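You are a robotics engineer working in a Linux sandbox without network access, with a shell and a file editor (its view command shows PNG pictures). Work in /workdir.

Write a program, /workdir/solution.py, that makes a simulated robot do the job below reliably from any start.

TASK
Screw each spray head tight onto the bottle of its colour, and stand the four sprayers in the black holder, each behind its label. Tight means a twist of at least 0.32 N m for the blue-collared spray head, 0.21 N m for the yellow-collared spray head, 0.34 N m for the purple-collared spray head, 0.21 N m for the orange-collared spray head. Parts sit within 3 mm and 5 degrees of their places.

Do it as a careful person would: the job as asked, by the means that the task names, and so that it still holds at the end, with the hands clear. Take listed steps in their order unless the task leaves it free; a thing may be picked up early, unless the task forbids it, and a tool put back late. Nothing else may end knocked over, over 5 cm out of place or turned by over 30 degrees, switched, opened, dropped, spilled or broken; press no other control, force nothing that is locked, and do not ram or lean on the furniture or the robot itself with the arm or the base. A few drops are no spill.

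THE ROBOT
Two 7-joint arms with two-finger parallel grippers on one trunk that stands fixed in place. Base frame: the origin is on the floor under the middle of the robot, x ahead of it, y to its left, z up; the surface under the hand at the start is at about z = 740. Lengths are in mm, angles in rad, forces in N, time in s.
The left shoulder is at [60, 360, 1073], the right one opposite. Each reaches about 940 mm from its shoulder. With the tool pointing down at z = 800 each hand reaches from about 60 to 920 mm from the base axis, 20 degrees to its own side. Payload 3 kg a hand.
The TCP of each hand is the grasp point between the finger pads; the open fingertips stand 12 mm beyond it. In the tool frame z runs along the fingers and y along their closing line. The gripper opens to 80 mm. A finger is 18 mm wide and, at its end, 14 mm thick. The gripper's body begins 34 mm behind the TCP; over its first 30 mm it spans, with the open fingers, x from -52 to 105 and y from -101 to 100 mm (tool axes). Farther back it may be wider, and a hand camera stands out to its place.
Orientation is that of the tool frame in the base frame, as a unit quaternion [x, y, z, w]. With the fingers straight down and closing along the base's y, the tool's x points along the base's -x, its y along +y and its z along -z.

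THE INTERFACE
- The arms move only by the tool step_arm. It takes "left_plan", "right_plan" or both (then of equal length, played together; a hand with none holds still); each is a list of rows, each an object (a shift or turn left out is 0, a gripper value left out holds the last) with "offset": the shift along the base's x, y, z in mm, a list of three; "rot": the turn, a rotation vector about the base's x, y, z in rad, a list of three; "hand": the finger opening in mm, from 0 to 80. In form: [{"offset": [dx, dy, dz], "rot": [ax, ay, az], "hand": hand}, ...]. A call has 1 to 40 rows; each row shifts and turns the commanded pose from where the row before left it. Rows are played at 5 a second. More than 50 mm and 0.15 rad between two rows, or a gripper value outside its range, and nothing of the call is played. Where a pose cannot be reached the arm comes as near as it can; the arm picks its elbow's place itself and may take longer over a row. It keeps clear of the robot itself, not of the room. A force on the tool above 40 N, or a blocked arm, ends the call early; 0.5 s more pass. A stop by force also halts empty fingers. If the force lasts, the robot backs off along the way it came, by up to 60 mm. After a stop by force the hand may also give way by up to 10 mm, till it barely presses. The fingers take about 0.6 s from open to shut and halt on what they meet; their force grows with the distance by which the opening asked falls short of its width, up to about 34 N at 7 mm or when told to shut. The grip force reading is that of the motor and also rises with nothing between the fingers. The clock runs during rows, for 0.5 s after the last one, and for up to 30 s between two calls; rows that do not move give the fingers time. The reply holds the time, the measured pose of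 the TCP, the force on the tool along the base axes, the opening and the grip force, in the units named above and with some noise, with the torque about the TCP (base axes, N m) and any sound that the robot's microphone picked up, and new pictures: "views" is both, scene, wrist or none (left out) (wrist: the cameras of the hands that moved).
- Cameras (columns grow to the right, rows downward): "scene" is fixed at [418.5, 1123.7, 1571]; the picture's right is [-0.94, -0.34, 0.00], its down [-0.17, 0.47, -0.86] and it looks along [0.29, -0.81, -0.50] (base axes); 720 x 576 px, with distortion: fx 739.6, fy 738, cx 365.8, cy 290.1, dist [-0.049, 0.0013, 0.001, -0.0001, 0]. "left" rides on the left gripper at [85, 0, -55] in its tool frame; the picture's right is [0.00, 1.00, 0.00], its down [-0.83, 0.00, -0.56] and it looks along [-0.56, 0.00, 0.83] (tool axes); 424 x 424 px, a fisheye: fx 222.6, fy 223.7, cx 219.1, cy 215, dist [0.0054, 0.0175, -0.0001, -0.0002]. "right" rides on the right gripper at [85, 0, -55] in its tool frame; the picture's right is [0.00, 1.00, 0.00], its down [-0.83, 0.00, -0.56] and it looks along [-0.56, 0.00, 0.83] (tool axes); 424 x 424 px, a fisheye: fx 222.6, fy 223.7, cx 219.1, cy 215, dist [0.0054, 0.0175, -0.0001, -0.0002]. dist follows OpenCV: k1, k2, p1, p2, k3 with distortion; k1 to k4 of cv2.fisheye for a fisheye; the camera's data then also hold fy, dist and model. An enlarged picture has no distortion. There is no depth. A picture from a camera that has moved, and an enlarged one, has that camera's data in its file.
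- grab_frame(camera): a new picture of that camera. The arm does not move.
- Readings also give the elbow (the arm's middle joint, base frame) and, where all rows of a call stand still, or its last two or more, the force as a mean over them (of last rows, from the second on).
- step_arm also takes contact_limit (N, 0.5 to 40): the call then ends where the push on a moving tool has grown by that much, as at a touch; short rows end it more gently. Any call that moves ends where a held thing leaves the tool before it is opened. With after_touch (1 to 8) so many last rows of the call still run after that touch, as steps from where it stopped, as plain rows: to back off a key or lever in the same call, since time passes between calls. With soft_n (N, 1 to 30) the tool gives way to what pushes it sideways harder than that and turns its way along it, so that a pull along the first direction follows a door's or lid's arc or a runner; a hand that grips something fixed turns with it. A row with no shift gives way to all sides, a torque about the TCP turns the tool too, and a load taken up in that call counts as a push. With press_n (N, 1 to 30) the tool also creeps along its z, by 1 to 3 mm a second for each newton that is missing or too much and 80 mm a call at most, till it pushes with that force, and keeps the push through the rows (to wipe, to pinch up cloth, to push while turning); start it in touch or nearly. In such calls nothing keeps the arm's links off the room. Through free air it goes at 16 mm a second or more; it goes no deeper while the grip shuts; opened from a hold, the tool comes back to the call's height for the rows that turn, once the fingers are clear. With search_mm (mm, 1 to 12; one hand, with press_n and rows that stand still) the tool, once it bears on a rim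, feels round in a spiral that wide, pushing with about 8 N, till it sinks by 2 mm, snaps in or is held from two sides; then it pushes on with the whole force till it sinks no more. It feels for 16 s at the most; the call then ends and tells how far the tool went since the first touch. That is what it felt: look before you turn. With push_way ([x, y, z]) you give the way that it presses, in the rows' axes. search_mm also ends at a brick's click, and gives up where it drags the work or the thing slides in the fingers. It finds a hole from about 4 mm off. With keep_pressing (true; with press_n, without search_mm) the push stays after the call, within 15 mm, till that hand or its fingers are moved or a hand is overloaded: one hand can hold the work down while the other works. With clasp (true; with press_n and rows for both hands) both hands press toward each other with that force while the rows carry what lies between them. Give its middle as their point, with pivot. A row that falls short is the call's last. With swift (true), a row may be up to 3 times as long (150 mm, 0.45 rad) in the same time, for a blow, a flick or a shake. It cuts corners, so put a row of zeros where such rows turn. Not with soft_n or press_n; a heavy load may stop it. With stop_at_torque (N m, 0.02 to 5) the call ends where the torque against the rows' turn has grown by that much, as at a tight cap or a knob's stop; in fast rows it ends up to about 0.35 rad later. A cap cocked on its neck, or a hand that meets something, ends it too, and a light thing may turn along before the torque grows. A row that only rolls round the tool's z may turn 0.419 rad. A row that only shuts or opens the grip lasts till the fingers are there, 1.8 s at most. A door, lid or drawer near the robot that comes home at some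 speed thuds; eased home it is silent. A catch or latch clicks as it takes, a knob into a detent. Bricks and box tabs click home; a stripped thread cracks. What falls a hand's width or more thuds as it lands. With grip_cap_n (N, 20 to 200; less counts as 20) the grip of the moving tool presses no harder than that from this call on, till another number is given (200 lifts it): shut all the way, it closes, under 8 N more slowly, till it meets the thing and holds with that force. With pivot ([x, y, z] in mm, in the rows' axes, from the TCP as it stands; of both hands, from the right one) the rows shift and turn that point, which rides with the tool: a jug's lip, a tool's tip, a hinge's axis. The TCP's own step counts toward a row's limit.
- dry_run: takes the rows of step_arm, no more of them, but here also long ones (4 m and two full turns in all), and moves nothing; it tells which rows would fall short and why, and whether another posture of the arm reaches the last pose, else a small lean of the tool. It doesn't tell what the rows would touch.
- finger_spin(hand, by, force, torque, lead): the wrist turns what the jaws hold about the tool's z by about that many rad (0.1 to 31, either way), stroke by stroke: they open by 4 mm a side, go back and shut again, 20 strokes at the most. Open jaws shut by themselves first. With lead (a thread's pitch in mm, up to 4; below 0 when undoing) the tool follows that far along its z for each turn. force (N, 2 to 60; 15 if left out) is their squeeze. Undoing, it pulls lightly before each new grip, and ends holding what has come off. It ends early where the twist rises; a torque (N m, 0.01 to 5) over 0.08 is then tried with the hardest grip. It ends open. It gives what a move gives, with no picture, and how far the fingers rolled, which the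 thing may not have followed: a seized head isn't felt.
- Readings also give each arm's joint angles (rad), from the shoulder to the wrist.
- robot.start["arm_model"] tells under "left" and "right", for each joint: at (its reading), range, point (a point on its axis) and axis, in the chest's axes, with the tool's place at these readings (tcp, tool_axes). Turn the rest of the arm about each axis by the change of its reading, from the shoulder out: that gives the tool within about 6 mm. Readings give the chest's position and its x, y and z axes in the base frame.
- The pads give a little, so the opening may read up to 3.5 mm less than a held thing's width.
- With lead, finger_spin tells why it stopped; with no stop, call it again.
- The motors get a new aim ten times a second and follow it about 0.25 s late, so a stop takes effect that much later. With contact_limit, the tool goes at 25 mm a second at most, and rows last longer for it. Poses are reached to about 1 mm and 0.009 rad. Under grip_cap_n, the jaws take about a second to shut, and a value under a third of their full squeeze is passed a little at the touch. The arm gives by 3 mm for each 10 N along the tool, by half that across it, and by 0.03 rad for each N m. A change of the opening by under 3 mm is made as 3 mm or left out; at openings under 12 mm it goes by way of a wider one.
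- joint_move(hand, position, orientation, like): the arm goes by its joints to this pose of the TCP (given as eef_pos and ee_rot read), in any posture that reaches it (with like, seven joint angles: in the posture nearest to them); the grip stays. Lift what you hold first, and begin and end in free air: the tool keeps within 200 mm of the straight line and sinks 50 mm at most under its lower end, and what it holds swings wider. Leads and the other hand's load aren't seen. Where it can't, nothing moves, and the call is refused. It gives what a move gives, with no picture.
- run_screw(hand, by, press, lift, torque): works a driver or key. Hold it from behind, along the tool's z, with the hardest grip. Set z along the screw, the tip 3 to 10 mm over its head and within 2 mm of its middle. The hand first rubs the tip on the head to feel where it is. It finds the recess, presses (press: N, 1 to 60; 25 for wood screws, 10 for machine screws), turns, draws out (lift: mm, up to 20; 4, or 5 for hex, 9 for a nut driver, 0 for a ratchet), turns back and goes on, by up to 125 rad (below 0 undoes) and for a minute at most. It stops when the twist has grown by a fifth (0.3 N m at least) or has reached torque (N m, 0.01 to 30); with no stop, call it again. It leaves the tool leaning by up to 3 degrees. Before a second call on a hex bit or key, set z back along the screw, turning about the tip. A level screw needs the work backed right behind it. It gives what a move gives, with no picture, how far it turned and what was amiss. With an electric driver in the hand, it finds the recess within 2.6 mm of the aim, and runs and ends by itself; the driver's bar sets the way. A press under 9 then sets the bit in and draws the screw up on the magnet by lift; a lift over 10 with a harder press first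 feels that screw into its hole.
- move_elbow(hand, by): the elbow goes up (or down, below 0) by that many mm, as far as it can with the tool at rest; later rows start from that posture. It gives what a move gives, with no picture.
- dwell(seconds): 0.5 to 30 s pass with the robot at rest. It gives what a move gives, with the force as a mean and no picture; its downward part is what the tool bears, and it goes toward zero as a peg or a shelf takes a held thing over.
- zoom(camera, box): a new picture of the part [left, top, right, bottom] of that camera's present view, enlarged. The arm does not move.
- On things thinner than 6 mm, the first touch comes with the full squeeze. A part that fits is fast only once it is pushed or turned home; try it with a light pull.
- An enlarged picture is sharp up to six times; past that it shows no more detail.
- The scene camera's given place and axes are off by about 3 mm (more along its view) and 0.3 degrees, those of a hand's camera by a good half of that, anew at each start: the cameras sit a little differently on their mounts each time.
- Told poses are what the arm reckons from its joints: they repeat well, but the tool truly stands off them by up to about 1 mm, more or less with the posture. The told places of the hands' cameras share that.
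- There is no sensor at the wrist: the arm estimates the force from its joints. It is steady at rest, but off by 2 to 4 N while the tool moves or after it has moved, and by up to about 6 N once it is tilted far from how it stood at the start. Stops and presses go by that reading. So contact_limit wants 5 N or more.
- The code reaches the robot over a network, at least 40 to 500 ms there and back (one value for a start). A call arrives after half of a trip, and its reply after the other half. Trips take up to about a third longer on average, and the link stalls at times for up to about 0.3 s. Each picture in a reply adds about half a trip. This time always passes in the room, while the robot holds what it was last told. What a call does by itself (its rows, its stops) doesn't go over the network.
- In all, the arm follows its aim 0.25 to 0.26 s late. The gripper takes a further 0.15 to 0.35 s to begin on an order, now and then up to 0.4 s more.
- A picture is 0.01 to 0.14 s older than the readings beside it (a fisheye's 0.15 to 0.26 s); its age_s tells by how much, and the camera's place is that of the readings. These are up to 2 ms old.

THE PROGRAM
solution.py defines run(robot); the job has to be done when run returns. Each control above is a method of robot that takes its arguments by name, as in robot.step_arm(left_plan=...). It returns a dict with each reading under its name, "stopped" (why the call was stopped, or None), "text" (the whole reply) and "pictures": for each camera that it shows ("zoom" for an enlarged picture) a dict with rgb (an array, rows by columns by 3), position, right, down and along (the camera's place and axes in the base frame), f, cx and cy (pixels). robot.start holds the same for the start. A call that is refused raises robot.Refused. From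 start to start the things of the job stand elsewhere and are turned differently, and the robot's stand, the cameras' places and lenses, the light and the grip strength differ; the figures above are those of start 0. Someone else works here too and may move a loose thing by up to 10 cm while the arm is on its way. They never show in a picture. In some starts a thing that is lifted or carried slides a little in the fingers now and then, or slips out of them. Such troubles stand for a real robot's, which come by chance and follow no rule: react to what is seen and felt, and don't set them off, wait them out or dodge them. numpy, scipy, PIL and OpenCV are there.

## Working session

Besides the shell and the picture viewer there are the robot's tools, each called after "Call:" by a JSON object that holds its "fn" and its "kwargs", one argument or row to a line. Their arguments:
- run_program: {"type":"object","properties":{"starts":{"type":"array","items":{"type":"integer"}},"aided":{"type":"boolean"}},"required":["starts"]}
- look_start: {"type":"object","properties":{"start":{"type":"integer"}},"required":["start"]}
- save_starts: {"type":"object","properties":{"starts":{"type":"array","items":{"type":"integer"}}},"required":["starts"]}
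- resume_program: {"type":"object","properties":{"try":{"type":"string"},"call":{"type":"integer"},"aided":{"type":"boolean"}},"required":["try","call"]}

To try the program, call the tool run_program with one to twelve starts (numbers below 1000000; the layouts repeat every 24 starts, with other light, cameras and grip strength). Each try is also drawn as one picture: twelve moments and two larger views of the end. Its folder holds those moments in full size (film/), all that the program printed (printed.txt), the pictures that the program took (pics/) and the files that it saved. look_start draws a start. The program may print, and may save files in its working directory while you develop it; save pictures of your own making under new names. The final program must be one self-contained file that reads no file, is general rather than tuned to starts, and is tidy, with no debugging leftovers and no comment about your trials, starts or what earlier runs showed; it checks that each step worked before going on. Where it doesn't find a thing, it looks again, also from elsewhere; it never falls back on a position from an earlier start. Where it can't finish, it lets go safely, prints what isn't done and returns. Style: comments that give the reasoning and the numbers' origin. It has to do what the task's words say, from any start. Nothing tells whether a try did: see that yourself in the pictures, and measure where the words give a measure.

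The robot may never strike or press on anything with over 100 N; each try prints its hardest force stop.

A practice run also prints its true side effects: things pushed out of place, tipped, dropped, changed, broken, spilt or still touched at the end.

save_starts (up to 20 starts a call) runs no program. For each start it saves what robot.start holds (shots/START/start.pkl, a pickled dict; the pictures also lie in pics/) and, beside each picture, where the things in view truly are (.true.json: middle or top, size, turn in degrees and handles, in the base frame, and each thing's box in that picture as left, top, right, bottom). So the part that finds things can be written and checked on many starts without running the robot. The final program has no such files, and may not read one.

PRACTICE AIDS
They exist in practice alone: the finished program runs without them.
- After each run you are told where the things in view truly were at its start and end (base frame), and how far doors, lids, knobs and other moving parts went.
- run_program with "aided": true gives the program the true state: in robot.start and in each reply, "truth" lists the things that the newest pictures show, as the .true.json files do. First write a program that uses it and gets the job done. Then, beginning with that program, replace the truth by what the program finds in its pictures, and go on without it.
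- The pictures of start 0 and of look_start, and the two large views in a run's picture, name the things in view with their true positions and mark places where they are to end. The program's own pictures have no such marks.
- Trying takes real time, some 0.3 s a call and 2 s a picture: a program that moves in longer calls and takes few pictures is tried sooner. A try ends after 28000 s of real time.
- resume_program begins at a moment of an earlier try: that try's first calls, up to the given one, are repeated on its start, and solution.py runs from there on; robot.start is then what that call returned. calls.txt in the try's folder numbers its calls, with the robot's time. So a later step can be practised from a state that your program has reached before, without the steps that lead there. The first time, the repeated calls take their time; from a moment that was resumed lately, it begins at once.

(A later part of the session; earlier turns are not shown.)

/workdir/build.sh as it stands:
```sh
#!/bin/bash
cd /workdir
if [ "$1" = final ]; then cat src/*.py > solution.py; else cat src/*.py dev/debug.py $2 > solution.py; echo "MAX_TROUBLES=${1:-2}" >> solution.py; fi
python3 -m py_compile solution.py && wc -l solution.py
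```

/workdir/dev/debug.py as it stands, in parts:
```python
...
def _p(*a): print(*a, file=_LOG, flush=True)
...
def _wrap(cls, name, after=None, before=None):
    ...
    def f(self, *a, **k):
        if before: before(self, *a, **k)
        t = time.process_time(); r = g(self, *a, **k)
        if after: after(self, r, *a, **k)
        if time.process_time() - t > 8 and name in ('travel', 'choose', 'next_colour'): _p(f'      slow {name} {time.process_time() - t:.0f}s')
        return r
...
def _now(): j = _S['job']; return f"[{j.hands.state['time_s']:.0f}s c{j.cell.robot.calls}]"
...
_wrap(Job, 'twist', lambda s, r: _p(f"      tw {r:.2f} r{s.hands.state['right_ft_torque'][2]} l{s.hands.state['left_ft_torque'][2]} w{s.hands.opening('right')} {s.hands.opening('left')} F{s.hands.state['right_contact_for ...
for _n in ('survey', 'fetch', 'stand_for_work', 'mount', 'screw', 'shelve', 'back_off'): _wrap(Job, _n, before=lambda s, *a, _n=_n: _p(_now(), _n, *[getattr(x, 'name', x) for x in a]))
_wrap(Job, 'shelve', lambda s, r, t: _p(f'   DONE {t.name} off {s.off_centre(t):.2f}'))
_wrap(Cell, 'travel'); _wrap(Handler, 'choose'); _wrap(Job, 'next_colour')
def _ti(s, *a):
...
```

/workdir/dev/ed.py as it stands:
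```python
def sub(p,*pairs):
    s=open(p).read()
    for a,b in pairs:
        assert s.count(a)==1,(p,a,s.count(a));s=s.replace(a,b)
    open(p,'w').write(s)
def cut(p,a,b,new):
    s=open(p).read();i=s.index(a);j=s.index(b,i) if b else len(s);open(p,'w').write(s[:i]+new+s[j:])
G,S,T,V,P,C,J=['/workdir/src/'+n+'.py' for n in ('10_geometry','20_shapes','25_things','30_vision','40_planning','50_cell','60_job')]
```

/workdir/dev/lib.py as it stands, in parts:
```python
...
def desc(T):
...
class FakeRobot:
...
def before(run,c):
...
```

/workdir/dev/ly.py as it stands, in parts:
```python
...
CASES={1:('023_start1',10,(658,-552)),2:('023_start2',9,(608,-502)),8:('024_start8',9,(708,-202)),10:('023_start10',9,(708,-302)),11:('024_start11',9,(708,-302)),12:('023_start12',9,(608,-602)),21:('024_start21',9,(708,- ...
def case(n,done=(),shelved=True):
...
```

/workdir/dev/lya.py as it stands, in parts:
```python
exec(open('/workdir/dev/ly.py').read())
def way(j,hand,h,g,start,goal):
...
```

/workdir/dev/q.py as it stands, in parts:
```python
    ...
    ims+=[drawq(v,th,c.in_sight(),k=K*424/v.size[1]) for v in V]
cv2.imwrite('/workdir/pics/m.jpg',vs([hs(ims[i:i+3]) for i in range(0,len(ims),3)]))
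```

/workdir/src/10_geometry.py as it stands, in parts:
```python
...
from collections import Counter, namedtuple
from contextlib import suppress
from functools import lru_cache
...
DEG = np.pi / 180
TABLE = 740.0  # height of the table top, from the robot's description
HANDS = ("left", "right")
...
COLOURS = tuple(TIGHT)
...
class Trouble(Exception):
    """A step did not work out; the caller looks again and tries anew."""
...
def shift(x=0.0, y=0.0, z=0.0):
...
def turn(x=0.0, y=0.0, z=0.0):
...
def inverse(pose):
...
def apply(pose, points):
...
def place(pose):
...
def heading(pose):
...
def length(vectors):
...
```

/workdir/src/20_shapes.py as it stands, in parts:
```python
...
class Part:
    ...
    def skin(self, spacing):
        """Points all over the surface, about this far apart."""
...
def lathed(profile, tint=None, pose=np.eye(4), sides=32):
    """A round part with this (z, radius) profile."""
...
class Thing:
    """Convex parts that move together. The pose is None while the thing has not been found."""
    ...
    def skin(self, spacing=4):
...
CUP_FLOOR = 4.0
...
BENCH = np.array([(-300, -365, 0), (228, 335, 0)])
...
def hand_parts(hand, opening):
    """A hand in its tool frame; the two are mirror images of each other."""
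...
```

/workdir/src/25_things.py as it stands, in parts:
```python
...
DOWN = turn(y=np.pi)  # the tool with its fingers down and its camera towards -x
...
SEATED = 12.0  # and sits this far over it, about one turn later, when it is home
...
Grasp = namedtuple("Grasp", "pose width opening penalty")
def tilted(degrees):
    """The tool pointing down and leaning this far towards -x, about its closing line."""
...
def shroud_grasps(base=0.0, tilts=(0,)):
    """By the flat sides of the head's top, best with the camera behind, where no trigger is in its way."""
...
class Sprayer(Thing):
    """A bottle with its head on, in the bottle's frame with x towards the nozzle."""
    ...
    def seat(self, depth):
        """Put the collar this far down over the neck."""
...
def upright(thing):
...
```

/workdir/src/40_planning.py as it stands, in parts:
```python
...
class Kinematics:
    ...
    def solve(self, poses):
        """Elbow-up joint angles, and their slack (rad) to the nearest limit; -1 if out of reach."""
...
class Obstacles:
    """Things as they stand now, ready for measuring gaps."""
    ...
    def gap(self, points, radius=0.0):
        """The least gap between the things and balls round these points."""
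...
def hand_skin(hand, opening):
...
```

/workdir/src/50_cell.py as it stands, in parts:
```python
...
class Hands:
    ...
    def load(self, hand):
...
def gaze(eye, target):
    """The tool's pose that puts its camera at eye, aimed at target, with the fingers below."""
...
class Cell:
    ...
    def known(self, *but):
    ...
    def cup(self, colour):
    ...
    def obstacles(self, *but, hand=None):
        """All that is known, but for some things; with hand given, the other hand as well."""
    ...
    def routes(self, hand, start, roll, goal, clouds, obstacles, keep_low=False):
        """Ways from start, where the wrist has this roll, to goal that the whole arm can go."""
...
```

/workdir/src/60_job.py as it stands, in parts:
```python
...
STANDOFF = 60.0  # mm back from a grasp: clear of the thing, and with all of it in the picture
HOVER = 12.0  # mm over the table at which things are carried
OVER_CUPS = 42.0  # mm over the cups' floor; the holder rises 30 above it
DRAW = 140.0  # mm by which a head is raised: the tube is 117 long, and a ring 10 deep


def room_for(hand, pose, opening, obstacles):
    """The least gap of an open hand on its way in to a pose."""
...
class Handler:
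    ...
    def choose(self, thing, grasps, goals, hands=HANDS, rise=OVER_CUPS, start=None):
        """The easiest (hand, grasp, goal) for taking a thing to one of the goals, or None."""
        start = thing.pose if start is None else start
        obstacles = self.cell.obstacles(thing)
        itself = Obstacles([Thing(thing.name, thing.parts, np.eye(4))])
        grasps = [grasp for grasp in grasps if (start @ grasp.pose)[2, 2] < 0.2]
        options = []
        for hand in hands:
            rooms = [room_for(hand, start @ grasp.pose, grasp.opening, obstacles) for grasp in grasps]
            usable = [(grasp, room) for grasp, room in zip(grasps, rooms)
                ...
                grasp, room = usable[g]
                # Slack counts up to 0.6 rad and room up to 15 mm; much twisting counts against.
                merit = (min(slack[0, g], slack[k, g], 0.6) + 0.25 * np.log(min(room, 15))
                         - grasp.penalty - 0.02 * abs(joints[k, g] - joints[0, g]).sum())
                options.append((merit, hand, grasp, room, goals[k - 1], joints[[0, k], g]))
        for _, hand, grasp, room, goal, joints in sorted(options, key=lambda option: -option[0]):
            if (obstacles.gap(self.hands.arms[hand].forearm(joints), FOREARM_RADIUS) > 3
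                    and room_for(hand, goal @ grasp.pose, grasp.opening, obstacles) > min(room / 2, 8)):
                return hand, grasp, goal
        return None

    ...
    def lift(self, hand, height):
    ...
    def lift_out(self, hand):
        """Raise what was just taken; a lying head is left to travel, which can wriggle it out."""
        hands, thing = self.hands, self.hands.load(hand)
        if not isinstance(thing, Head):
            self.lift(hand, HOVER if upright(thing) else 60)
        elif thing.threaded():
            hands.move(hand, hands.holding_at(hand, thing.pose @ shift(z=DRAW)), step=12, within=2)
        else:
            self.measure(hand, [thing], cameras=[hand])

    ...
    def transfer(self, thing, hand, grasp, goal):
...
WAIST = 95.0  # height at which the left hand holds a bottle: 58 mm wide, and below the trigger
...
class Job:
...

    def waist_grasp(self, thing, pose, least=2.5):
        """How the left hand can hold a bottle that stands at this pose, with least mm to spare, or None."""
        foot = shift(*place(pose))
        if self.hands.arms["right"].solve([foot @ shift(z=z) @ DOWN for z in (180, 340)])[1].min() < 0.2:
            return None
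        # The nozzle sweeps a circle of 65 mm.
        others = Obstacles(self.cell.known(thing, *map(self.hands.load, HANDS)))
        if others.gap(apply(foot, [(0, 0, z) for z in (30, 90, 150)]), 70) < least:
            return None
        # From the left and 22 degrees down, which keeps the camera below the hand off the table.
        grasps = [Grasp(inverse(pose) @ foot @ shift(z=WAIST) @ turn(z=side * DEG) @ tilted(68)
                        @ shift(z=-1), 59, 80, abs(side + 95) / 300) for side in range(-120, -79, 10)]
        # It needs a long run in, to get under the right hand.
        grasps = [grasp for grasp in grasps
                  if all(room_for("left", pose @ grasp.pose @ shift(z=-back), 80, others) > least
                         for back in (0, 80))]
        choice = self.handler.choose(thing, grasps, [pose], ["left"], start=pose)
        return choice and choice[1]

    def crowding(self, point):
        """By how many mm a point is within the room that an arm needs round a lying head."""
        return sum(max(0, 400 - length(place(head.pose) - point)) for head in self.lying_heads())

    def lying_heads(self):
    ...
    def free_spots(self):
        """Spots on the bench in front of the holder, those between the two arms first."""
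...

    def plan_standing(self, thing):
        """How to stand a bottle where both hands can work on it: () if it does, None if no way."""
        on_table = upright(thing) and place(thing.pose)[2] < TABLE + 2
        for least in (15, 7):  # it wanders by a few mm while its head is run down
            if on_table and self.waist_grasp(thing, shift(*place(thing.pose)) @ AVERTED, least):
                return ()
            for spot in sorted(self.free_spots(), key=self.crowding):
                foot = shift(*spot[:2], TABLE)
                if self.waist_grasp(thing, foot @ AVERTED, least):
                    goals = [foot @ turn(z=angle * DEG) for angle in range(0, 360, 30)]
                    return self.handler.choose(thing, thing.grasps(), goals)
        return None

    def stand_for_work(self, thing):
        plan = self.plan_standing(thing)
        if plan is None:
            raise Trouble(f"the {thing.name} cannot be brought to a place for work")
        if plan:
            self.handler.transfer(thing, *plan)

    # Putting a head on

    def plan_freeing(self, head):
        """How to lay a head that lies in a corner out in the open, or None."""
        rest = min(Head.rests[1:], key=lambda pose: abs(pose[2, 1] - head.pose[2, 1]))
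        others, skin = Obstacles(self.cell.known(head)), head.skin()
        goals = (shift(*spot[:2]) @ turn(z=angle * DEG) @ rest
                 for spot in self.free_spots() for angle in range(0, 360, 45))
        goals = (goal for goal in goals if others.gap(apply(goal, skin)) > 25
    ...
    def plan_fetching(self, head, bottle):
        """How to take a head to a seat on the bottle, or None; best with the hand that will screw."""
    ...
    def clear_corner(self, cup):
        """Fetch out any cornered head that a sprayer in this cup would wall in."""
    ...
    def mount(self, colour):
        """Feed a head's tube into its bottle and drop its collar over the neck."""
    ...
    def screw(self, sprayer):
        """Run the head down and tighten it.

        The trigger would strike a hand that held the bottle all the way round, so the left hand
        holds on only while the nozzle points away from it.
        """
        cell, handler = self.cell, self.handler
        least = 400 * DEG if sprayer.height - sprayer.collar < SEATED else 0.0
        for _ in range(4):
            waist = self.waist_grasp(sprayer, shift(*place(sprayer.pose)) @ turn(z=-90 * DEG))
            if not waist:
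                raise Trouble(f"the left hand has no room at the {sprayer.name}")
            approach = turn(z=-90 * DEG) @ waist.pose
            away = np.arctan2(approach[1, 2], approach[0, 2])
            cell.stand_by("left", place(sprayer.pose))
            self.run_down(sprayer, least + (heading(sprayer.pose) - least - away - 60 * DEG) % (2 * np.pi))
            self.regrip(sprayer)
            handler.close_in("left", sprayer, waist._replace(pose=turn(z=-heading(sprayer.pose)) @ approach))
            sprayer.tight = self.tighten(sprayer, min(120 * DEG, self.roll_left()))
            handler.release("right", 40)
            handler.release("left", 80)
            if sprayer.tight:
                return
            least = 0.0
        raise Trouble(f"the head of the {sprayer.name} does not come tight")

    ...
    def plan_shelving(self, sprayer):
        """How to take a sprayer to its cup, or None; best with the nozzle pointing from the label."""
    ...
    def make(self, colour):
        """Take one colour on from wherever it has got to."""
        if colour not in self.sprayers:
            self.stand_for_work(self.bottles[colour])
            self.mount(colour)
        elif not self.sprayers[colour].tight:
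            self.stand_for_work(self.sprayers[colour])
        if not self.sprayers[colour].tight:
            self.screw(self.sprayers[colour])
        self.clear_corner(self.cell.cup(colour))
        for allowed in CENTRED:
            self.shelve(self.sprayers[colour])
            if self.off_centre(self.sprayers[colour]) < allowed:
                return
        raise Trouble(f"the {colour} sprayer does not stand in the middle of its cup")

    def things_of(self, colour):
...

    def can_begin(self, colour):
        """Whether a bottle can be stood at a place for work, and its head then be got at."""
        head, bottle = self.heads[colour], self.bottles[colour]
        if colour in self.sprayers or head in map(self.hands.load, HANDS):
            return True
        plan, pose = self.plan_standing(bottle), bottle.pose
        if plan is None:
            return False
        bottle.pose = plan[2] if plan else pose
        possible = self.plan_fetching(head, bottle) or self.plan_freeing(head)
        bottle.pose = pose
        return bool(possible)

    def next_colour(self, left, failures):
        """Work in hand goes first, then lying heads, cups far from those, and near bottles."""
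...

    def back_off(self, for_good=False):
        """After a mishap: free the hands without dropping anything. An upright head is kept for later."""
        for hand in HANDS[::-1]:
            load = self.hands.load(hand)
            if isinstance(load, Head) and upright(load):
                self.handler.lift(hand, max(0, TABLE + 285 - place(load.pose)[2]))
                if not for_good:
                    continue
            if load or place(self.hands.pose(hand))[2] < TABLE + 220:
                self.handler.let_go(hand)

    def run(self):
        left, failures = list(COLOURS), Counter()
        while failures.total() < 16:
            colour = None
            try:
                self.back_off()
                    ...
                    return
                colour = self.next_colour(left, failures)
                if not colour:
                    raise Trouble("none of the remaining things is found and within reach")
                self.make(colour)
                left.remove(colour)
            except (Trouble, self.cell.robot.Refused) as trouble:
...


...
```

```bash
cd /workdir && cat > /tmp/e.py <<'E'
exec(open('/workdir/dev/ed.py').read())
cut(J,'    def waist_grasp(self','    def crowding(self','''    def waist_grasp(self, thing, spot, least=2.5):
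        """How the left hand can hold a bottle on this spot with least mm to spare, or None.

        The grasp is given in base axes, from the bottle's foot.
        """
        foot = shift(*spot[:2], TABLE)
        if self.hands.arms["right"].solve([foot @ shift(z=z) @ DOWN for z in (180, 340)])[1].min() < 0.2:
            return None
        # The nozzle sweeps a circle of 65 mm.
        others = Obstacles(self.cell.known(thing, *map(self.hands.load, HANDS)))
        if others.gap(apply(foot, [(0, 0, z) for z in (30, 90, 150)]), 70) < least:
            return None
        # The hand comes from the left, behind the nozzle, and 22 degrees down, which keeps the camera
        # below it off the table. It needs a long run in to get under the right hand.
        averted = turn(z=-90 * DEG)
        pose = foot @ averted
        grasps = [Grasp(shift(z=WAIST) @ turn(z=side * DEG) @ tilted(68) @ shift(z=-1), 59, 80,
                        abs(side + 5) / 300) for side in range(-30, 11, 10)]
        grasps = [grasp for grasp in grasps
                  if all(room_for("left", pose @ grasp.pose @ shift(z=-back), 80, others) > least
                         for back in (0, 80))]
        choice = self.handler.choose(thing, grasps, [pose], ["left"], start=pose)
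        return choice and choice[1]._replace(pose=averted @ choice[1].pose)

''')
sub(J,('self.waist_grasp(thing, shift(*place(thing.pose)) @ AVERTED, least)','self.waist_grasp(thing, place(thing.pose), least)'),
('''                foot = shift(*spot[:2], TABLE)
                if self.waist_grasp(thing, foot @ AVERTED, least):
                    goals = [foot @ turn(z=angle * DEG) for angle in range(0, 360, 30)]
''','''                if self.waist_grasp(thing, spot, least):
                    goals = [shift(*spot[:2], TABLE) @ turn(z=angle * DEG) for angle in range(0, 360, 30)]
'''),
('self.waist_grasp(sprayer, shift(*place(sprayer.pose)) @ turn(z=-90 * DEG))','self.waist_grasp(sprayer, place(sprayer.pose))'),
('''            approach = turn(z=-90 * DEG) @ waist.pose
            away = np.arctan2(approach[1, 2], approach[0, 2])
''','''            away = np.arctan2(waist.pose[1, 2], waist.pose[0, 2])
'''),
('@ approach))','@ waist.pose))'))
E
python3 /tmp/e.py; ls shots/3 shots/3/pics; python3 - <<'E'
import json
d=json.load(open('/workdir/shots/3/pics/000_scene.true.json')) if False else None
import glob
f=glob.glob('/workdir/shots/3/**/*scene*.true.json',recursive=True)[0];d=json.load(open(f));print(f,type(d));
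for t in (d if isinstance(d,list) else d['things']): print(str(t)[:230])
E
cat dev/bench.py
```

```text
shots/3:
pics
start.pkl

shots/3/pics:
000_left.json
000_left.png
000_left.true.json
000_right.json
000_right.png
000_right.true.json
000_scene.json
000_scene.png
000_scene.true.json
/workdir/shots/3/pics/000_scene.true.json <class 'dict'>
{'name': 'blue bottle', 'centre': [714.0, 294.0, 809.0], 'size': [79.0, 79.0, 139.0], 'yaw': -97.0, 'tilt': 0, 'foot_top_z': [740.0, 879.0], 'box': [256, 395, 292, 447]}
{'name': 'yellow bottle', 'centre': [543.0, 99.0, 811.0], 'size': [83.0, 83.0, 142.0], 'yaw': -127.0, 'tilt': 0, 'foot_top_z': [740.0, 882.0], 'box': [369, 374, 406, 428]}
{'name': 'purple bottle', 'centre': [937.0, 274.0, 809.0], 'size': [79.0, 79.0, 139.0], 'yaw': -46.0, 'tilt': 0, 'foot_top_z': [740.0, 879.0], 'box': [190, 340, 226, 390]}
{'name': 'orange bottle', 'centre': [593.0, 265.0, 811.0], 'size': [83.0, 83.0, 142.0], 'yaw': 175.0, 'tilt': 0, 'foot_top_z': [740.0, 882.0], 'box': [306, 415, 344, 469]}
{'name': 'blue-collared spray head', 'centre': [813.0, -285.0, 839.0], 'size': [95.0, 34.0, 178.0], 'yaw': -90.0, 'tilt': 0, 'foot_top_z': [750.0, 928.0], 'box': [378, 207, 403, 258]}
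{'name': 'yellow-collared spray head', 'centre': [603.0, -285.0, 839.0], 'size': [95.0, 34.0, 178.0], 'yaw': -90.0, 'tilt': 0, 'foot_top_z': [750.0, 928.0], 'box': [449, 241, 473, 295]}
{'name': 'purple-collared spray head', 'centre': [673.0, -285.0, 839.0], 'size': [95.0, 34.0, 178.0], 'yaw': -90.0, 'tilt': 0, 'foot_top_z': [750.0, 928.0], 'box': [424, 229, 449, 282]}
{'name': 'orange-collared spray head', 'centre': [743.0, -285.0, 839.0], 'size': [95.0, 34.0, 178.0], 'yaw': -90.0, 'tilt': 0, 'foot_top_z': [750.0, 928.0], 'box': [400, 217, 425, 270]}
{'name': 'purple trigger', 'centre': [673.0, -257.0, 885.0], 'moves': 'turns', 'axis': [-1.0, 0.0, 0.0], 'pivot': [673.0, -263.0, 911.0], 'now': -0.0, 'shut_open': [0.0, 20.0], 'box': [424, 249, 434, 269]}
{'name': 'yellow trigger', 'centre': [603.0, -257.0, 885.0], 'moves': 'turns', 'axis': [-1.0, 0.0, 0.0], 'pivot': [603.0, -263.0, 911.0], 'now': -0.0, 'shut_open': [0.0, 20.0], 'box': [447, 261, 459, 281]}
{'name': 'orange trigger', 'centre': [743.0, -257.0, 885.0], 'moves': 'turns', 'axis': [-1.0, 0.0, 0.0], 'pivot': [743.0, -263.0, 911.0], 'now': -0.0, 'shut_open': [0.0, 20.0], 'box': [400, 237, 411, 257]}
{'name': 'blue trigger', 'centre': [813.0, -257.0, 885.0], 'moves': 'turns', 'axis': [-1.0, 0.0, 0.0], 'pivot': [813.0, -263.0, 911.0], 'now': -0.0, 'shut_open': [0.0, 20.0], 'box': [378, 226, 388, 245]}
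# bench.py run... : refit saved measurements from perturbed poses; share and error vs truth; negatives
exec(open('/workdir/dev/lib.py').read())
import os,collections
from multiprocessing import Pool
if os.path.exists('/tmp/over.py'): exec(open('/tmp/over.py').read())
def one(f):
    rng=np.random.default_rng(int(f[-7:-4]))
    d,V,T,c=cellv(f);th=[T[x] for x in d['things'] if x in T]
    if not th: return []
    P={t:t.pose for t in th};out=[]
    t=th[0];held=t.name in d['loads'].values()
    if not held: t.pose=shift(*rng.normal(size=2)*2)@t.pose
    r=fit({t:c.doubt(t) for t in th},V,c.in_sight(),15)
    for t in th:
        e=None
        if ' ' in t.name:
            col,k=t.name.split();tr=d['truth'].get(col+('-collared spray head' if k=='head' else ' bottle'))
            if tr: e=(apply(t.pose,(16.7,0,-28) if k=='head' else (0,0,t.height/2))-tr['centre'])[:2]
        out.append([f,t.name,r[t],e,None])
    t=th[0]
    if not held:
        a=rng.random()*7;t.pose=shift(*np.array([np.cos(a),np.sin(a)])*rng.uniform(25,70))@P[t]
        q=c.match([t],V,15)
        if length(place(t.pose)-place(P[t]))>6: out[0][4]=q
    return out
if __name__=='__main__':
    F=[f for r in sys.argv[1:] for f in sorted(glob.glob(f'/workdir/runs/{r}/v*.pkl'))]
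    R=sum(Pool(2).map(one,F),[]);G=collections.defaultdict(list)
    for r in R: G[r[1]].append(r)
    for n,g in sorted(G.items(),key=lambda x:x[0].split()[::-1]):
        q=np.array([r[2] for r in g]);e=np.array([length(r[3]) for r in g if r[3] is not None] or [0]);ng=[r[4] for r in g if r[4] is not None] or [0]
        w=g[q.argmin()][0].split('runs/')[1][:-4];we=[r for r in g if r[3] is not None];we=we[e.argmax()][0].split('runs/')[1][:-4] if we else ''
        print(f'{n:15s} n{len(g):3d} q {q.mean():.2f} min {q.min():.2f} {w} err {e.mean():.2f} max {e.max():.1f} {we} neg {max(ng):.2f}')
```

```bash
cd /workdir && cat > dev/plan.py <<'E'
# offline: plan the whole job from the true start places
exec(open('/workdir/dev/ly.py').read())
from multiprocessing import Pool
RK={0:(708,-252),9:(708,-252),17:(708,-252),8:(708,-202),22:(708,-202),23:(708,-202),7:(708,-352),1:(658,-552),2:(608,-502),6:(608,-502),12:(608,-602)}
def truejob(n):
    if n in CASES: return case(n)[0]
    j=Job(FakeRobot(n));c=j.cell;rk=RK.get(n,(708,-302));T={}
    for f in glob.glob(f'/workdir/shots/{n}/pics/*.true.json'):
        for t in json.load(open(f))['things']: T[t['name']]=t
    c.rack.pose=shift(*rk,TABLE);c.room.pose=c.holder.pose=shift(rk[0]+60,rk[1]+315,TABLE);c.labels=['orange','purple','yellow','blue']
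    for col in COLOURS:
        j.bottles[col].pose=shift(*T[col+' bottle']['centre'][:2],TABLE)
        t=T[col+'-collared spray head'];j.heads[col].pose=shift(*t['centre'])@turn(z=(t['yaw']+180)*DEG)@shift(-16.7,0,28)
    return j
def waist_way(j,s):
    w=j.waist_grasp(s,place(s.pose))
    if not w: return 'NOWAIST'
    away=np.arctan2(w.pose[1,2],w.pose[0,2]);foot=shift(*place(s.pose));s.pose=foot@turn(z=away+60*DEG);o=f'w{away/DEG:.0f}'
    tg=np.r_[place(foot)[:2],TABLE+120];st=gaze((min(tg[0],500),max(tg[1]+380,150),TABLE+430),tg)
    for g in shroud_grasps(s.collar):
        ob=Obstacles(j.cell.known()+[j.cell.room,Thing('right',hand_parts('right',14),s.pose@g.pose)])
        r=next(j.cell.routes('left',st,j.hands.arms['left'].solve(st)[0][0,6],foot@w.pose@shift(z=-STANDOFF),[hand_skin('left',80)],ob),None)
        o+=f'/{r and r[1]}'
    s.pose=foot@turn(z=away)
    return o
def one(n):
    j=truejob(n);c=j.cell;left=list(COLOURS);o=f'{n}:';t0=time.time()
    while left:
        col=j.next_colour(left,Counter())
        if not col: return o+' STUCK '+str(left)
        b,h=j.bottles[col],j.heads[col];p=j.plan_standing(b)
        if p: b.pose=p[2]
        o+=f" | {col[0]} {p[0][0] if p else '-'}{place(inverse(c.holder.pose)@b.pose)[:2].round().astype(int).tolist()}"
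        f=j.plan_fetching(h,b)
        if not f: h.pose=j.plan_freeing(h)[2];o+=' free';f=j.plan_fetching(h,b)
        o+=f' {f and f[0][0]}'
        s=j.sprayers[col]=Sprayer(col,b.pose);s.seat(SEATED);c.loose=[s]+[t for t in c.loose if t not in (b,h)]
        o+=' '+waist_way(j,s)
        def tr(t,hand,g,goal): t.pose=goal
        j.handler.transfer=tr;j.clear_corner(c.cup(col))
        p=j.plan_shelving(s);o+=f' {p and p[0][0]}{p and round(heading(p[2])/DEG)}';s.pose=p[2] if p else c.cup(col);left.remove(col)
    return o+f' {time.time()-t0:.0f}s'
if __name__=='__main__':
    for o in Pool(2).imap(one,list(map(int,sys.argv[1:])) or range(24)): print(o.replace(', ',','),flush=True)
E
OMP_NUM_THREADS=1 python3 dev/plan.py
```

```text
0: | y l[-175,-90] r w-100/12/12 l0 | o l[-175,-90] r w-100/12/12 l0 | b l[-175,-90] r w-100/12/12 l0 | p l[-175,-90] r w-100/12/12 l0 25s
1: | y l[-235,0] r w-110/12/12 l0 | b l[-235,0] free r w-110/12/12 l0 | o r[-175,-90] r w-90/12/12 r0 | p l[-175,-90] r w-90/12/12 r0 33s
2: | y l[-205,30] r w-100/12/12 l0 | b l[-175,60] r w-120/12/12 l0 | o r[-175,150] r w-100/12/12 r0 | p l[-235,210] r w-120/None/None r0 30s
3: | y r[-175,-90] r w-100/12/12 l0 | o l[-175,-90] r w-100/12/12 r0 | b l[-175,-90] r w-100/12/12 l0 | p l[-175,-90] r w-100/12/12 l0 19s
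4: | y r[-175,-90] r w-100/12/12 l0 | o l[-175,-90] r w-100/12/12 r0 | b l[-175,-90] r w-100/12/12 l0 | p l[-175,-90] r w-100/12/12 l0 20s
5: | y l[-175,-90] r w-100/12/12 l0 | o l[-175,-90] r w-100/12/12 r0 | b l[-175,-90] r w-100/12/12 l0 | p l[-175,-90] r w-100/12/12 l0 20s
6: | y r[-175,-90] r w-100/12/12 l0 | b l[-175,-90] r w-100/12/12 l0 | o r[-175,-90] r w-100/12/12 r0 | p l[-175,-90] r w-100/12/12 r0 21s
7: | y r[-175,-90] r w-100/12/12 l0 | o l[-175,-90] r w-100/12/12 r0 | b l[-175,-90] r w-100/12/12 l0 | p l[-175,-90] r w-100/12/12 l0 20s
8: | y l[-235,-60] r w-90/12/12 l0 | p l[-235,-90] r w-100/12/12 l0 | o l[-175,60] r w-100/12/12 l0 | b l[-235,120] r w-100/12/12 l0 33s
9: | y l[-175,-90] r w-100/12/12 l0 | o l[-175,-90] r w-100/12/12 l0 | b l[-175,-90] r w-100/12/12 l0 | p l[-175,-90] r w-100/12/12 l0 23s
10: | y l[-175,0] free r w-100/12/12 l0 | o l[-175,-90] r w-100/12/12 r0 | b l[-175,-90] r w-100/12/12 l0 | p l[-175,-90] r w-100/12/12 l0 28s
11: | o l[-235,210] r w-110/None/None r0 | y -[-177,93] r w-90/12/12 l0 | b l[-175,-90] r w-100/12/12 l0 | p l[-175,-90] r w-100/12/12 l0 28s
12: | y l[-235,30] r w-110/4/4 l0 | b l[-175,60] free r w-110/12/12 l0 | o r[-175,-90] r w-90/12/12 r0 | p r[-175,-90] r w-90/12/12 r0 31s
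13: | y l[-175,-90] r w-100/12/12 l0 | o l[-175,-90] r w-100/12/12 r0 | b l[-175,-90] r w-100/12/12 l0 | p l[-175,-90] r w-100/12/12 l0 22s
14: | y l[-175,-90] r w-100/12/12 l0 | o l[-175,-90] r w-100/12/12 r0 | b l[-175,-90] r w-100/12/12 l0 | p l[-175,-90] r w-100/12/12 l0 22s
15: | y l[-175,-90] r w-100/12/12 l0 | o l[-175,-90] r w-100/12/12 r0 | b l[-175,-90] r w-100/12/12 l0 STUCK ['purple']
16: | y r[-175,-90] r w-100/12/12 l0 | o l[-175,-90] r w-100/12/12 r0 | b l[-175,-90] r w-100/12/12 l0 | p l[-175,-90] r w-100/12/12 l0 22s
17: | y -[-200,16] r w-100/4/4 l0 | o l[-175,-90] r w-100/12/12 l0 | b l[-175,-90] r w-100/12/12 l0 | p l[-175,-90] r w-100/12/12 l0 15s
18: | y l[-175,-90] r w-100/12/12 l0 | o l[-175,-90] r w-100/12/12 r0 | b l[-175,-90] r w-100/12/12 l0 | p l[-175,-90] r w-100/12/12 l0 22s
19: | y r[-175,-90] r w-100/12/12 l0 | o -[-228,177] r w-100/None/None r0 | b l[-175,-90] r w-100/12/12 l0 | p l[-175,-90] r w-100/12/12 l0 15s
20: | y l[-175,-90] r w-100/12/12 l0 | b l[-175,-90] r w-100/12/12 l0 | o l[-175,-90] r w-100/12/12 r0 | p l[-175,-90] r w-100/12/12 l0 20s
21: | y l[-235,30] free r w-110/12/12 l0 | o l[-175,-90] r w-100/12/12 r0 | b l[-175,-90] r w-100/12/12 l0 | p l[-175,-90] r w-100/12/12 l0 29s
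22: | y l[-175,-90] r w-100/12/12 l0 | o l[-175,-90] r w-100/12/12 l0 | b l[-175,-90] r w-100/12/12 l0 | p l[-175,-90] r w-100/12/12 l0 20s
23: | y l[-175,-90] r w-100/12/12 l0 | o l[-175,-90] r w-100/12/12 l0 | b l[-175,-90] r w-100/12/12 l0 | p l[-175,-90] r w-100/12/12 l0 21s
```

```bash
cd /workdir && cat > /tmp/e.py <<'E'
exec(open('/workdir/dev/ed.py').read())
sub(J,('''        others = Obstacles(self.cell.known(thing, *map(self.hands.load, HANDS)))
        if others.gap(apply(foot, [(0, 0, z) for z in (30, 90, 150)]), 70) < least:
''','''        apart = thing, *map(self.hands.load, HANDS)
        if Obstacles(self.cell.known(*apart)).gap(apply(foot, [(0, 0, z) for z in (30, 90, 150)]), 70) < least:
'''),
('''        grasps = [grasp for grasp in grasps
                  if all(room_for("left", pose @ grasp.pose @ shift(z=-back), 80, others) > least
''','''        obstacles = self.cell.obstacles(*apart)
        grasps = [grasp for grasp in grasps
                  if all(room_for("left", pose @ grasp.pose @ shift(z=-back), 80, obstacles) > least
'''))
E
python3 /tmp/e.py; OMP_NUM_THREADS=1 python3 dev/plan.py 2 11 19 8 12; cat > /tmp/t.py <<'E'
__name__='x';exec(open('/workdir/dev/plan.py').read())
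for n in (15,3,5,7,8,10,17):
  j=truejob(n);c=j.cell;b=j.bottles['purple'];print(n,desc(b.pose),desc(inverse(c.holder.pose)@b.pose), j.hands.arms['left'].points[0])
  for col in ('yellow','orange','blue'):
    c.loose=[t for t in c.loose if not t.name.startswith(col)];s=j.sprayers[col]=Sprayer(col,c.cup(col));s.seat(SEATED);c.loose.append(s)
    p=j.plan_standing(b);print('  ',col,p and (p[0],(b.pose@p[1].pose)[:3,2],j.hands.arms['left'].solve([b.pose@p[1].pose,shift(z=42)@b.pose@p[1].pose])[1],room_for('left',b.pose@p[1].pose,56,c.obstacles(b))))
E
python3 /tmp/t.py
```

```text
2: | y l[-205,30] r w-100/12/12 l0 | b l[-175,60] r w-120/12/12 l0 | o l[-235,120] r w-100/12/12 r0 | p l[-235,120] r w-100/12/12 r0 31s
11: STUCK ['blue','yellow','purple','orange']
19: | y r[-175,-90] r w-100/12/12 l0 | o r[-175,-90] r w-100/12/12 r0 | b l[-175,-90] r w-100/12/12 l0 | p l[-175,-90] r w-100/12/12 l0 20s
8: | y l[-235,-60] r w-90/12/12 l0 | p l[-235,-90] r w-100/12/12 l0 | o l[-175,60] r w-100/12/12 l0 | b l[-235,120] r w-100/12/12 l0 31s
12: | y l[-235,30] r w-110/4/4 l0 | b l[-175,60] free r w-110/12/12 l0 | o r[-175,-90] r w-90/12/12 r0 | p r[-175,-90] r w-90/12/12 r0 29s
15 (932.0,145.0,740.0) head 0.0 lean 0.0 (164.0,132.0,0.0) head 0.0 lean 0.0 [  59.76  359.92 1073.  ]
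   yellow ('left', array([ 0.57,  0.  , -0.82]), array([0.16, 0.22]), np.float64(30.322366400480718))
   orange ('left', array([ 0.57,  0.  , -0.82]), array([0.16, 0.22]), np.float64(30.322366400480718))
   blue None
3 (937.0,274.0,740.0) head 0.0 lean 0.0 (169.0,261.0,0.0) head 0.0 lean 0.0 [  60.1  360.  1073. ]
   yellow ('left', array([ 0.72, -0.26, -0.64]), array([0.56, 0.63]), np.float64(25.560793293611027))
   orange ('left', array([ 0.72, -0.26, -0.64]), array([0.56, 0.63]), np.float64(25.560793293611027))
   blue ('left', array([ 0.72, -0.26, -0.64]), array([0.56, 0.63]), np.float64(25.560793293611027))
5 (931.0,195.0,740.0) head 0.0 lean 0.0 (163.0,182.0,0.0) head 0.0 lean 0.0 [  59.9  360.2 1073. ]
   yellow ('left', array([ 0.72, -0.26, -0.64]), array([0.54, 0.6 ]), np.float64(31.560793293611027))
   orange ('left', array([ 0.72, -0.26, -0.64]), array([0.54, 0.6 ]), np.float64(31.560793293611027))
   blue ('left', array([ 0.54, -0.2 , -0.82]), array([0.37, 0.41]), np.float64(17.938020472913877))
7 (929.0,132.0,740.0) head 0.0 lean 0.0 (161.0,169.0,0.0) head 0.0 lean 0.0 [  60.1  359.9 1073.1]
   yellow ('left', array([ 0.72, -0.26, -0.64]), array([0.43, 0.5 ]), np.float64(32.89464827681657))
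   orange ('left', array([ 0.72, -0.26, -0.64]), array([0.43, 0.5 ]), np.float64(32.89464827681657))
   blue ('left', array([ 0.54, -0.2 , -0.82]), array([0.21, 0.26]), np.float64(19.546848307295363))
8 (917.4,299.1,740.0) head 143.7 lean 0.0 (149.4,186.1,-0.0) head 143.7 lean 0.0 [  60.2  360.1 1073.2]
   yellow ('left', array([ 0.55, -0.16, -0.82]), array([0.63, 0.65]), 40.0)
   orange ('left', array([ 0.55, -0.16, -0.82]), array([0.63, 0.65]), 40.0)
   blue ('left', array([ 0.55, -0.16, -0.82]), array([0.63, 0.65]), np.float64(10.220726330009256))
10 (938.4,255.6,740.0) head -15.6 lean 0.0 (170.4,242.6,-0.0) head -15.6 lean 0.0 [  60.   360.  1072.9]
   yellow ('left', array([ 0.74, -0.21, -0.64]), array([0.56, 0.62]), np.float64(26.89394405159635))
   orange ('left', array([ 0.74, -0.21, -0.64]), array([0.56, 0.62]), np.float64(26.89394405159635))
   blue ('left', array([ 0.76,  0.06, -0.64]), array([0.54, 0.6 ]), np.float64(16.295329208591994))
17 (933.0,265.0,740.0) head 0.0 lean 0.0 (165.0,202.0,0.0) head 0.0 lean 0.0 [  60.06  360.12 1073.  ]
   yellow ('left', array([ 0.54, -0.2 , -0.82]), array([0.45, 0.48]), np.float64(27.583933536676454))
   orange ('left', array([ 0.54, -0.2 , -0.82]), array([0.45, 0.48]), np.float64(27.583933536676454))
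   blue ('left', array([ 0.54, -0.2 , -0.82]), array([0.45, 0.48]), np.float64(15.0195326893936))
```

```bash
cd /workdir && cat > /tmp/t.py <<'E'
__name__='x';exec(open('/workdir/dev/plan.py').read())
ims=[]
COL=dict(blue=(255,80,0),yellow=(0,200,220),purple=(200,0,150),orange=(0,120,255),black=(60,60,60))
for n in range(24):
  j=truejob(n);c=j.cell;im=np.full((300,400,3),255,np.uint8);B=inverse(c.holder.pose)
  def px(P): return np.c_[190-P[:,1]/2,125-P[:,0]/2].astype(np.int32)
  cv2.rectangle(im,*map(tuple,px(BENCH).tolist()),(180,180,180))
  for t in c.known():
    for p in t.parts: cv2.fillConvexPoly(im,cv2.convexHull(px(apply(B@t.pose,p.corners))),COL.get(p.tint,(190,190,190)))
  cv2.putText(im,f'{n} {place(c.holder.pose)[:2].astype(int)}',(5,292),0,.5,(0,0,0));ims.append(im)
cv2.imwrite('/workdir/pics/m.jpg',cv2.resize(np.vstack([np.hstack(ims[i:i+6]) for i in range(0,24,6)]),None,fx=.75,fy=.75,interpolation=cv2.INTER_AREA))
E
rm -f pics/m.jpg; python3 /tmp/t.py
```

```text
(no output)
```

View /workdir/pics/m.jpg

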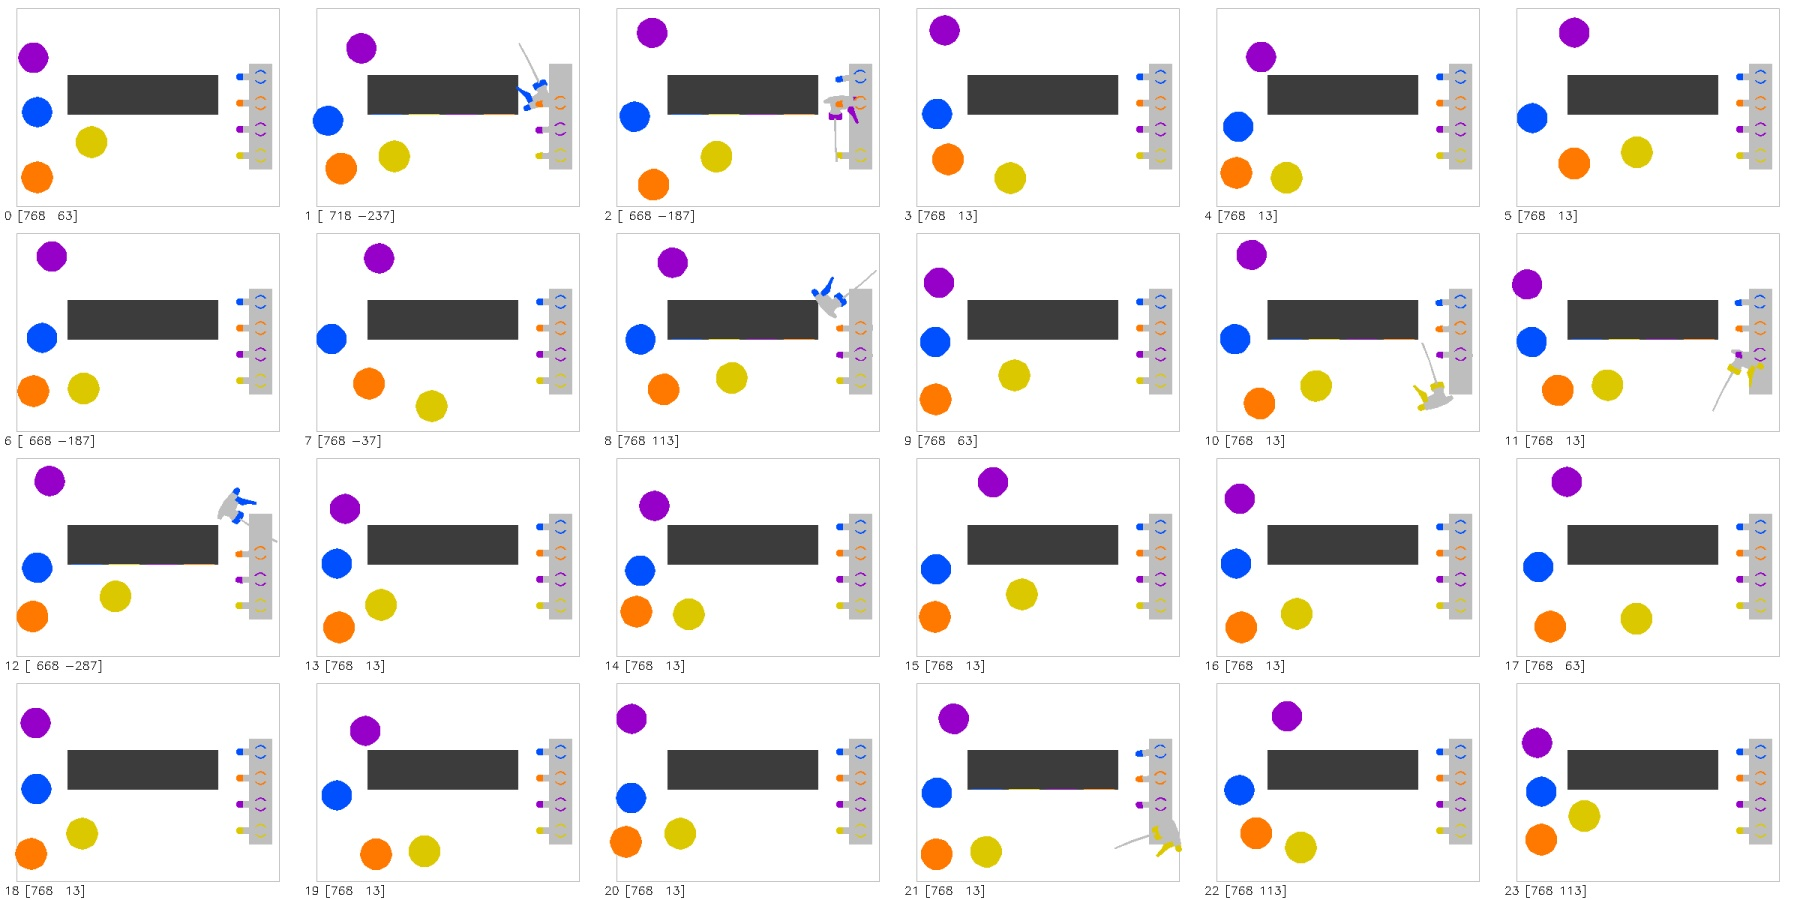

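```bash
cd /workdir && cat > /tmp/e.py <<'E'
exec(open('/workdir/dev/ed.py').read())
sub(G,('from contextlib import suppress','from contextlib import contextmanager, suppress'))
open(T,'a').write('''

def on_its_foot(thing):
    """Whether a bottle stands on the table itself, rather than in a cup."""
    return upright(thing) and place(thing.pose)[2] < TABLE + CUP_FLOOR / 2


@contextmanager
def supposing(thing, pose):
    """Plan for a while as if a thing had another pose, or, with None, were not there."""
    true_pose, thing.pose = thing.pose, pose
    try:
        yield
    finally:
        thing.pose = true_pose
''')
sub(J,('self.lift(hand, HOVER if upright(thing) else 60)','self.lift(hand, HOVER if on_its_foot(thing) else 60)'))
cut(J,'    def plan_standing(self','    # Putting a head on','''    def plan_standing(self, thing, spot):
        """How to stand a bottle on a spot, or None."""
        goals = [shift(*spot[:2], TABLE) @ turn(z=angle * DEG) for angle in range(0, 360, 30)]
        return self.handler.choose(thing, thing.grasps(), goals)

    def standings(self, thing):
        """A few ways to stand a bottle where both hands can work on it; () is to leave it be."""
        for least in (15, 7):  # it wanders by a few mm while its head is run down
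            if on_its_foot(thing) and self.waist_grasp(thing, place(thing.pose), least):
                yield ()
            spots = (spot for spot in sorted(self.free_spots(), key=self.crowding)
                     if self.waist_grasp(thing, spot, least))
            yield from filter(None, (self.plan_standing(thing, spot) for spot in itertools.islice(spots, 2)))

    def stand_for_work(self, thing):
        plan = next(self.standings(thing), None)
        if plan is None:
            raise Trouble(f"the {thing.name} cannot be brought to a place for work")
        if plan:
            self.handler.transfer(thing, *plan)

''')
sub(J,('''        if colour not in self.sprayers:
            self.stand_for_work(self.bottles[colour])
            self.mount(colour)
''','''        if colour not in self.sprayers:
            self.mount(colour)
'''),
('''                colour = self.next_colour(left, failures)
                if not colour:
                    raise Trouble("none of the remaining things is found and within reach")
                self.make(colour)
''','''                colour, transfers = self.plan_next(self.in_order(left, failures))
                for thing, plan in transfers:
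                    self.handler.transfer(thing, *plan)
                self.make(colour)
'''))
cut(J,'    def can_begin(self','    def back_off(self','''    def in_order(self, left, failures):
        """Work in hand goes first, then lying heads, cups that wall nothing in, and near bottles."""
        def rank(colour):
            head, cup = self.heads[colour], self.cell.cup(colour)
            others = [place(inverse(cup) @ thing.pose) for thing in self.cell.known(self.bottles[colour])
                      if isinstance(thing, Bottle)]
            return (head not in map(self.hands.load, HANDS), failures[colour] // 3,
                    colour not in self.sprayers, head not in self.lying_heads(),
                    self.crowding(place(cup)) > 215 or any(x > 60 and abs(y) < 70 for x, y, _ in others),
                    length(place(self.things_of(colour)[0].pose) - self.free_spots()[0]))

        return sorted((colour for colour in left
                       if all(thing.pose is not None for thing in self.things_of(colour))), key=rank)

    def plan_beginning(self, colour):
        """The transfers after which a bottle stands ready and its head can be got at, or None."""
        head, bottle = self.heads[colour], self.bottles[colour]
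        if colour in self.sprayers:
            return []
        for plan in self.standings(bottle):
            with supposing(bottle, plan.goal if plan else bottle.pose):
                if (head in map(self.hands.load, HANDS)
                        or self.plan_fetching(head, bottle) or self.plan_freeing(head)):
                    return [(bottle, plan)] if plan else []
        return None

    def plan_making_way(self, colour, thing):
        """Like plan_beginning, but with another bottle set aside first."""
        with supposing(thing, None):
            if self.plan_beginning(colour) is None:
                return None
        others = self.cell.obstacles()
        spots = apply(self.cell.holder.pose, [(x, y, 0) for x in range(-240, 130, 40) for y in range(280, -200, -40)])
        # Far from the place of work, with a finger's room round the bottle and a nozzle's round its top.
        spots = [spot for spot in sorted(spots, key=lambda spot: -length(spot - self.free_spots()[0]))
                 if others.gap(spot + lathed([(20, 60), (180, 65)]).skin(8)) > 0]
        for plan in filter(None, (self.plan_standing(thing, spot) for spot in spots[:18:3])):
            with supposing(thing, plan.goal):
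                transfers = self.plan_beginning(colour)
            if transfers is not None:
                return [(thing, plan), *transfers]
        return None

    def plan_next(self, colours):
        """The first of the colours on which work can begin, and the transfers that come before."""
        for colour in colours:
            transfers = self.plan_beginning(colour)
            if transfers is not None:
                return colour, transfers
        for colour in colours:
            for thing in self.cell.known(self.bottles[colour])[::-1]:
                transfers = isinstance(thing, (Bottle, Sprayer)) and self.plan_making_way(colour, thing)
                if transfers:
                    return colour, transfers
        raise Trouble("none of the remaining things is found and within reach")

''')
sub(J,('return hand, grasp, goal\n','return Plan(hand, grasp, goal)\n'),
('"""The easiest (hand, grasp, goal) for taking','"""The easiest plan for taking'),
('''and a ring 10 deep
''','''and a ring 10 deep

Plan = namedtuple("Plan", "hand grasp goal")
'''))
sub('/workdir/dev/plan.py',('''        col=j.next_colour(left,Counter())
        if not col: return o+' STUCK '+str(left)
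        b,h=j.bottles[col],j.heads[col];p=j.plan_standing(b)
        if p: b.pose=p[2]
''','''        try: col,tr=j.plan_next(j.in_order(left,Counter()))
        except Trouble: return o+' STUCK '+str(left)
        b,h=j.bottles[col],j.heads[col];p=None
        for t,p in tr:
            t.pose=p.goal
            if t is not b: o+=f' ASIDE {t.name} {place(inverse(c.holder.pose)@t.pose)[:2].round()}'
'''))
sub('/workdir/dev/debug.py',("'choose', 'next_colour')","'choose', 'plan_next')"),("_wrap(Job, 'next_colour')","_wrap(Job, 'plan_next')\n_wrap(Handler, 'transfer', before=lambda s, t, *a: _p(_now(), 'transfer', t.name))"),("'stand_for_work', ",""))
E
python3 /tmp/e.py; OMP_NUM_THREADS=1 python3 dev/plan.py 11 15 5 7 8 17 22 1 2 10 12 21
```

```text
11: | y l[-235,0] free r w-120/4/4 l0 | o l[-175,-90] r w-100/12/12 r0 | b l[-175,-90] r w-100/12/12 l0 | p l[-175,-90] r w-100/12/12 l0 28s
15: | y l[-175,-90] r w-100/12/12 l0 | o l[-175,-90] r w-100/12/12 r0 | p l[-175,-90] r w-100/12/12 l0 | b l[-175,-90] r w-100/12/12 l0 12s
5: | y l[-175,-90] r w-100/12/12 l0 | o l[-175,-90] r w-100/12/12 r0 | p l[-175,-90] r w-100/12/12 l0 | b l[-175,-90] r w-100/12/12 l0 11s
7: | y r[-175,-90] r w-100/12/12 l0 | o l[-175,-90] r w-100/12/12 r0 | p l[-175,-90] r w-100/12/12 l0 | b l[-175,-90] r w-100/12/12 l0 11s
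8: | y l[-235,-60] r w-90/12/12 l0 | p l[-235,-90] r w-100/12/12 l0 | o l[-175,60] r w-100/12/12 l0 | b l[-235,120] r w-100/12/12 l0 40s
17: | y -[-200,16] r w-100/4/4 l0 | o l[-175,-90] r w-100/12/12 l0 | p l[-175,-90] r w-100/12/12 l0 | b l[-175,-90] r w-100/12/12 l0 9s
22: | y l[-175,-90] r w-100/12/12 l0 | o l[-175,-90] r w-100/12/12 l0 | p l[-175,-90] r w-100/12/12 l0 | b l[-175,-90] r w-100/12/12 l0 11s
1: | b r[-235,-150] free r w-90/12/12 r0 | y r[-175,-90] r w-90/12/12 r0 | o r[-175,-90] r w-90/12/12 r0 | p l[-175,-90] r w-90/12/12 r0 20s
2: | y l[-205,30] r w-100/12/12 l0 | b l[-175,60] r w-120/12/12 l0 | o l[-235,120] r w-100/12/12 r0 | p l[-235,120] r w-100/12/12 r0 28s
10: | y l[-175,0] free r w-100/12/12 l0 | o l[-175,-90] r w-100/12/12 r0 | b l[-175,-90] r w-100/12/12 l0 | p l[-175,-90] r w-100/12/12 l0 17s
12: | y l[-235,30] r w-110/4/4 l0 | b l[-175,60] free r w-110/12/12 l0 | o r[-175,-90] r w-90/12/12 r0 | p r[-175,-90] r w-90/12/12 r0 27s
21: | y l[-235,30] free r w-110/12/12 l0 | o l[-175,-90] r w-100/12/12 r0 | b l[-175,-90] r w-100/12/12 l0 | p l[-175,-90] r w-100/12/12 l0 20s
```

```bash
cd /workdir && cat > /tmp/t.py <<'E'
__name__='x';exec(open('/workdir/dev/plan.py').read())
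for n,last in ((15,'purple'),(8,'blue')):
  j=truejob(n);c=j.cell
  for col in set(COLOURS)-{last}:
    c.loose=[t for t in c.loose if not t.name.startswith(col)];s=j.sprayers[col]=Sprayer(col,c.cup(col));s.seat(SEATED);c.loose.append(s)
  t=time.time()
  try:
    col,tr=j.plan_next([last]);print([(t.name,p.hand,desc(inverse(c.holder.pose)@p.goal)) for t,p in tr])
  except Trouble as e: print(e)
  print(time.time()-t)
E
python3 /tmp/t.py; ./build.sh 4
```

```text
[('blue sprayer', 'left', '(120.0,280.0,0.0) head 30.0 lean 0.0'), ('purple bottle', 'left', '(-175.0,-90.0,0.0) head -150.0 lean 0.0')]
12.665096044540405
[('orange sprayer', 'left', '(120.0,280.0,0.0) head 30.0 lean 0.0'), ('blue bottle', 'left', '(-175.0,60.0,0.0) head -120.0 lean 0.0')]
40.76900911331177
2092 solution.py
```

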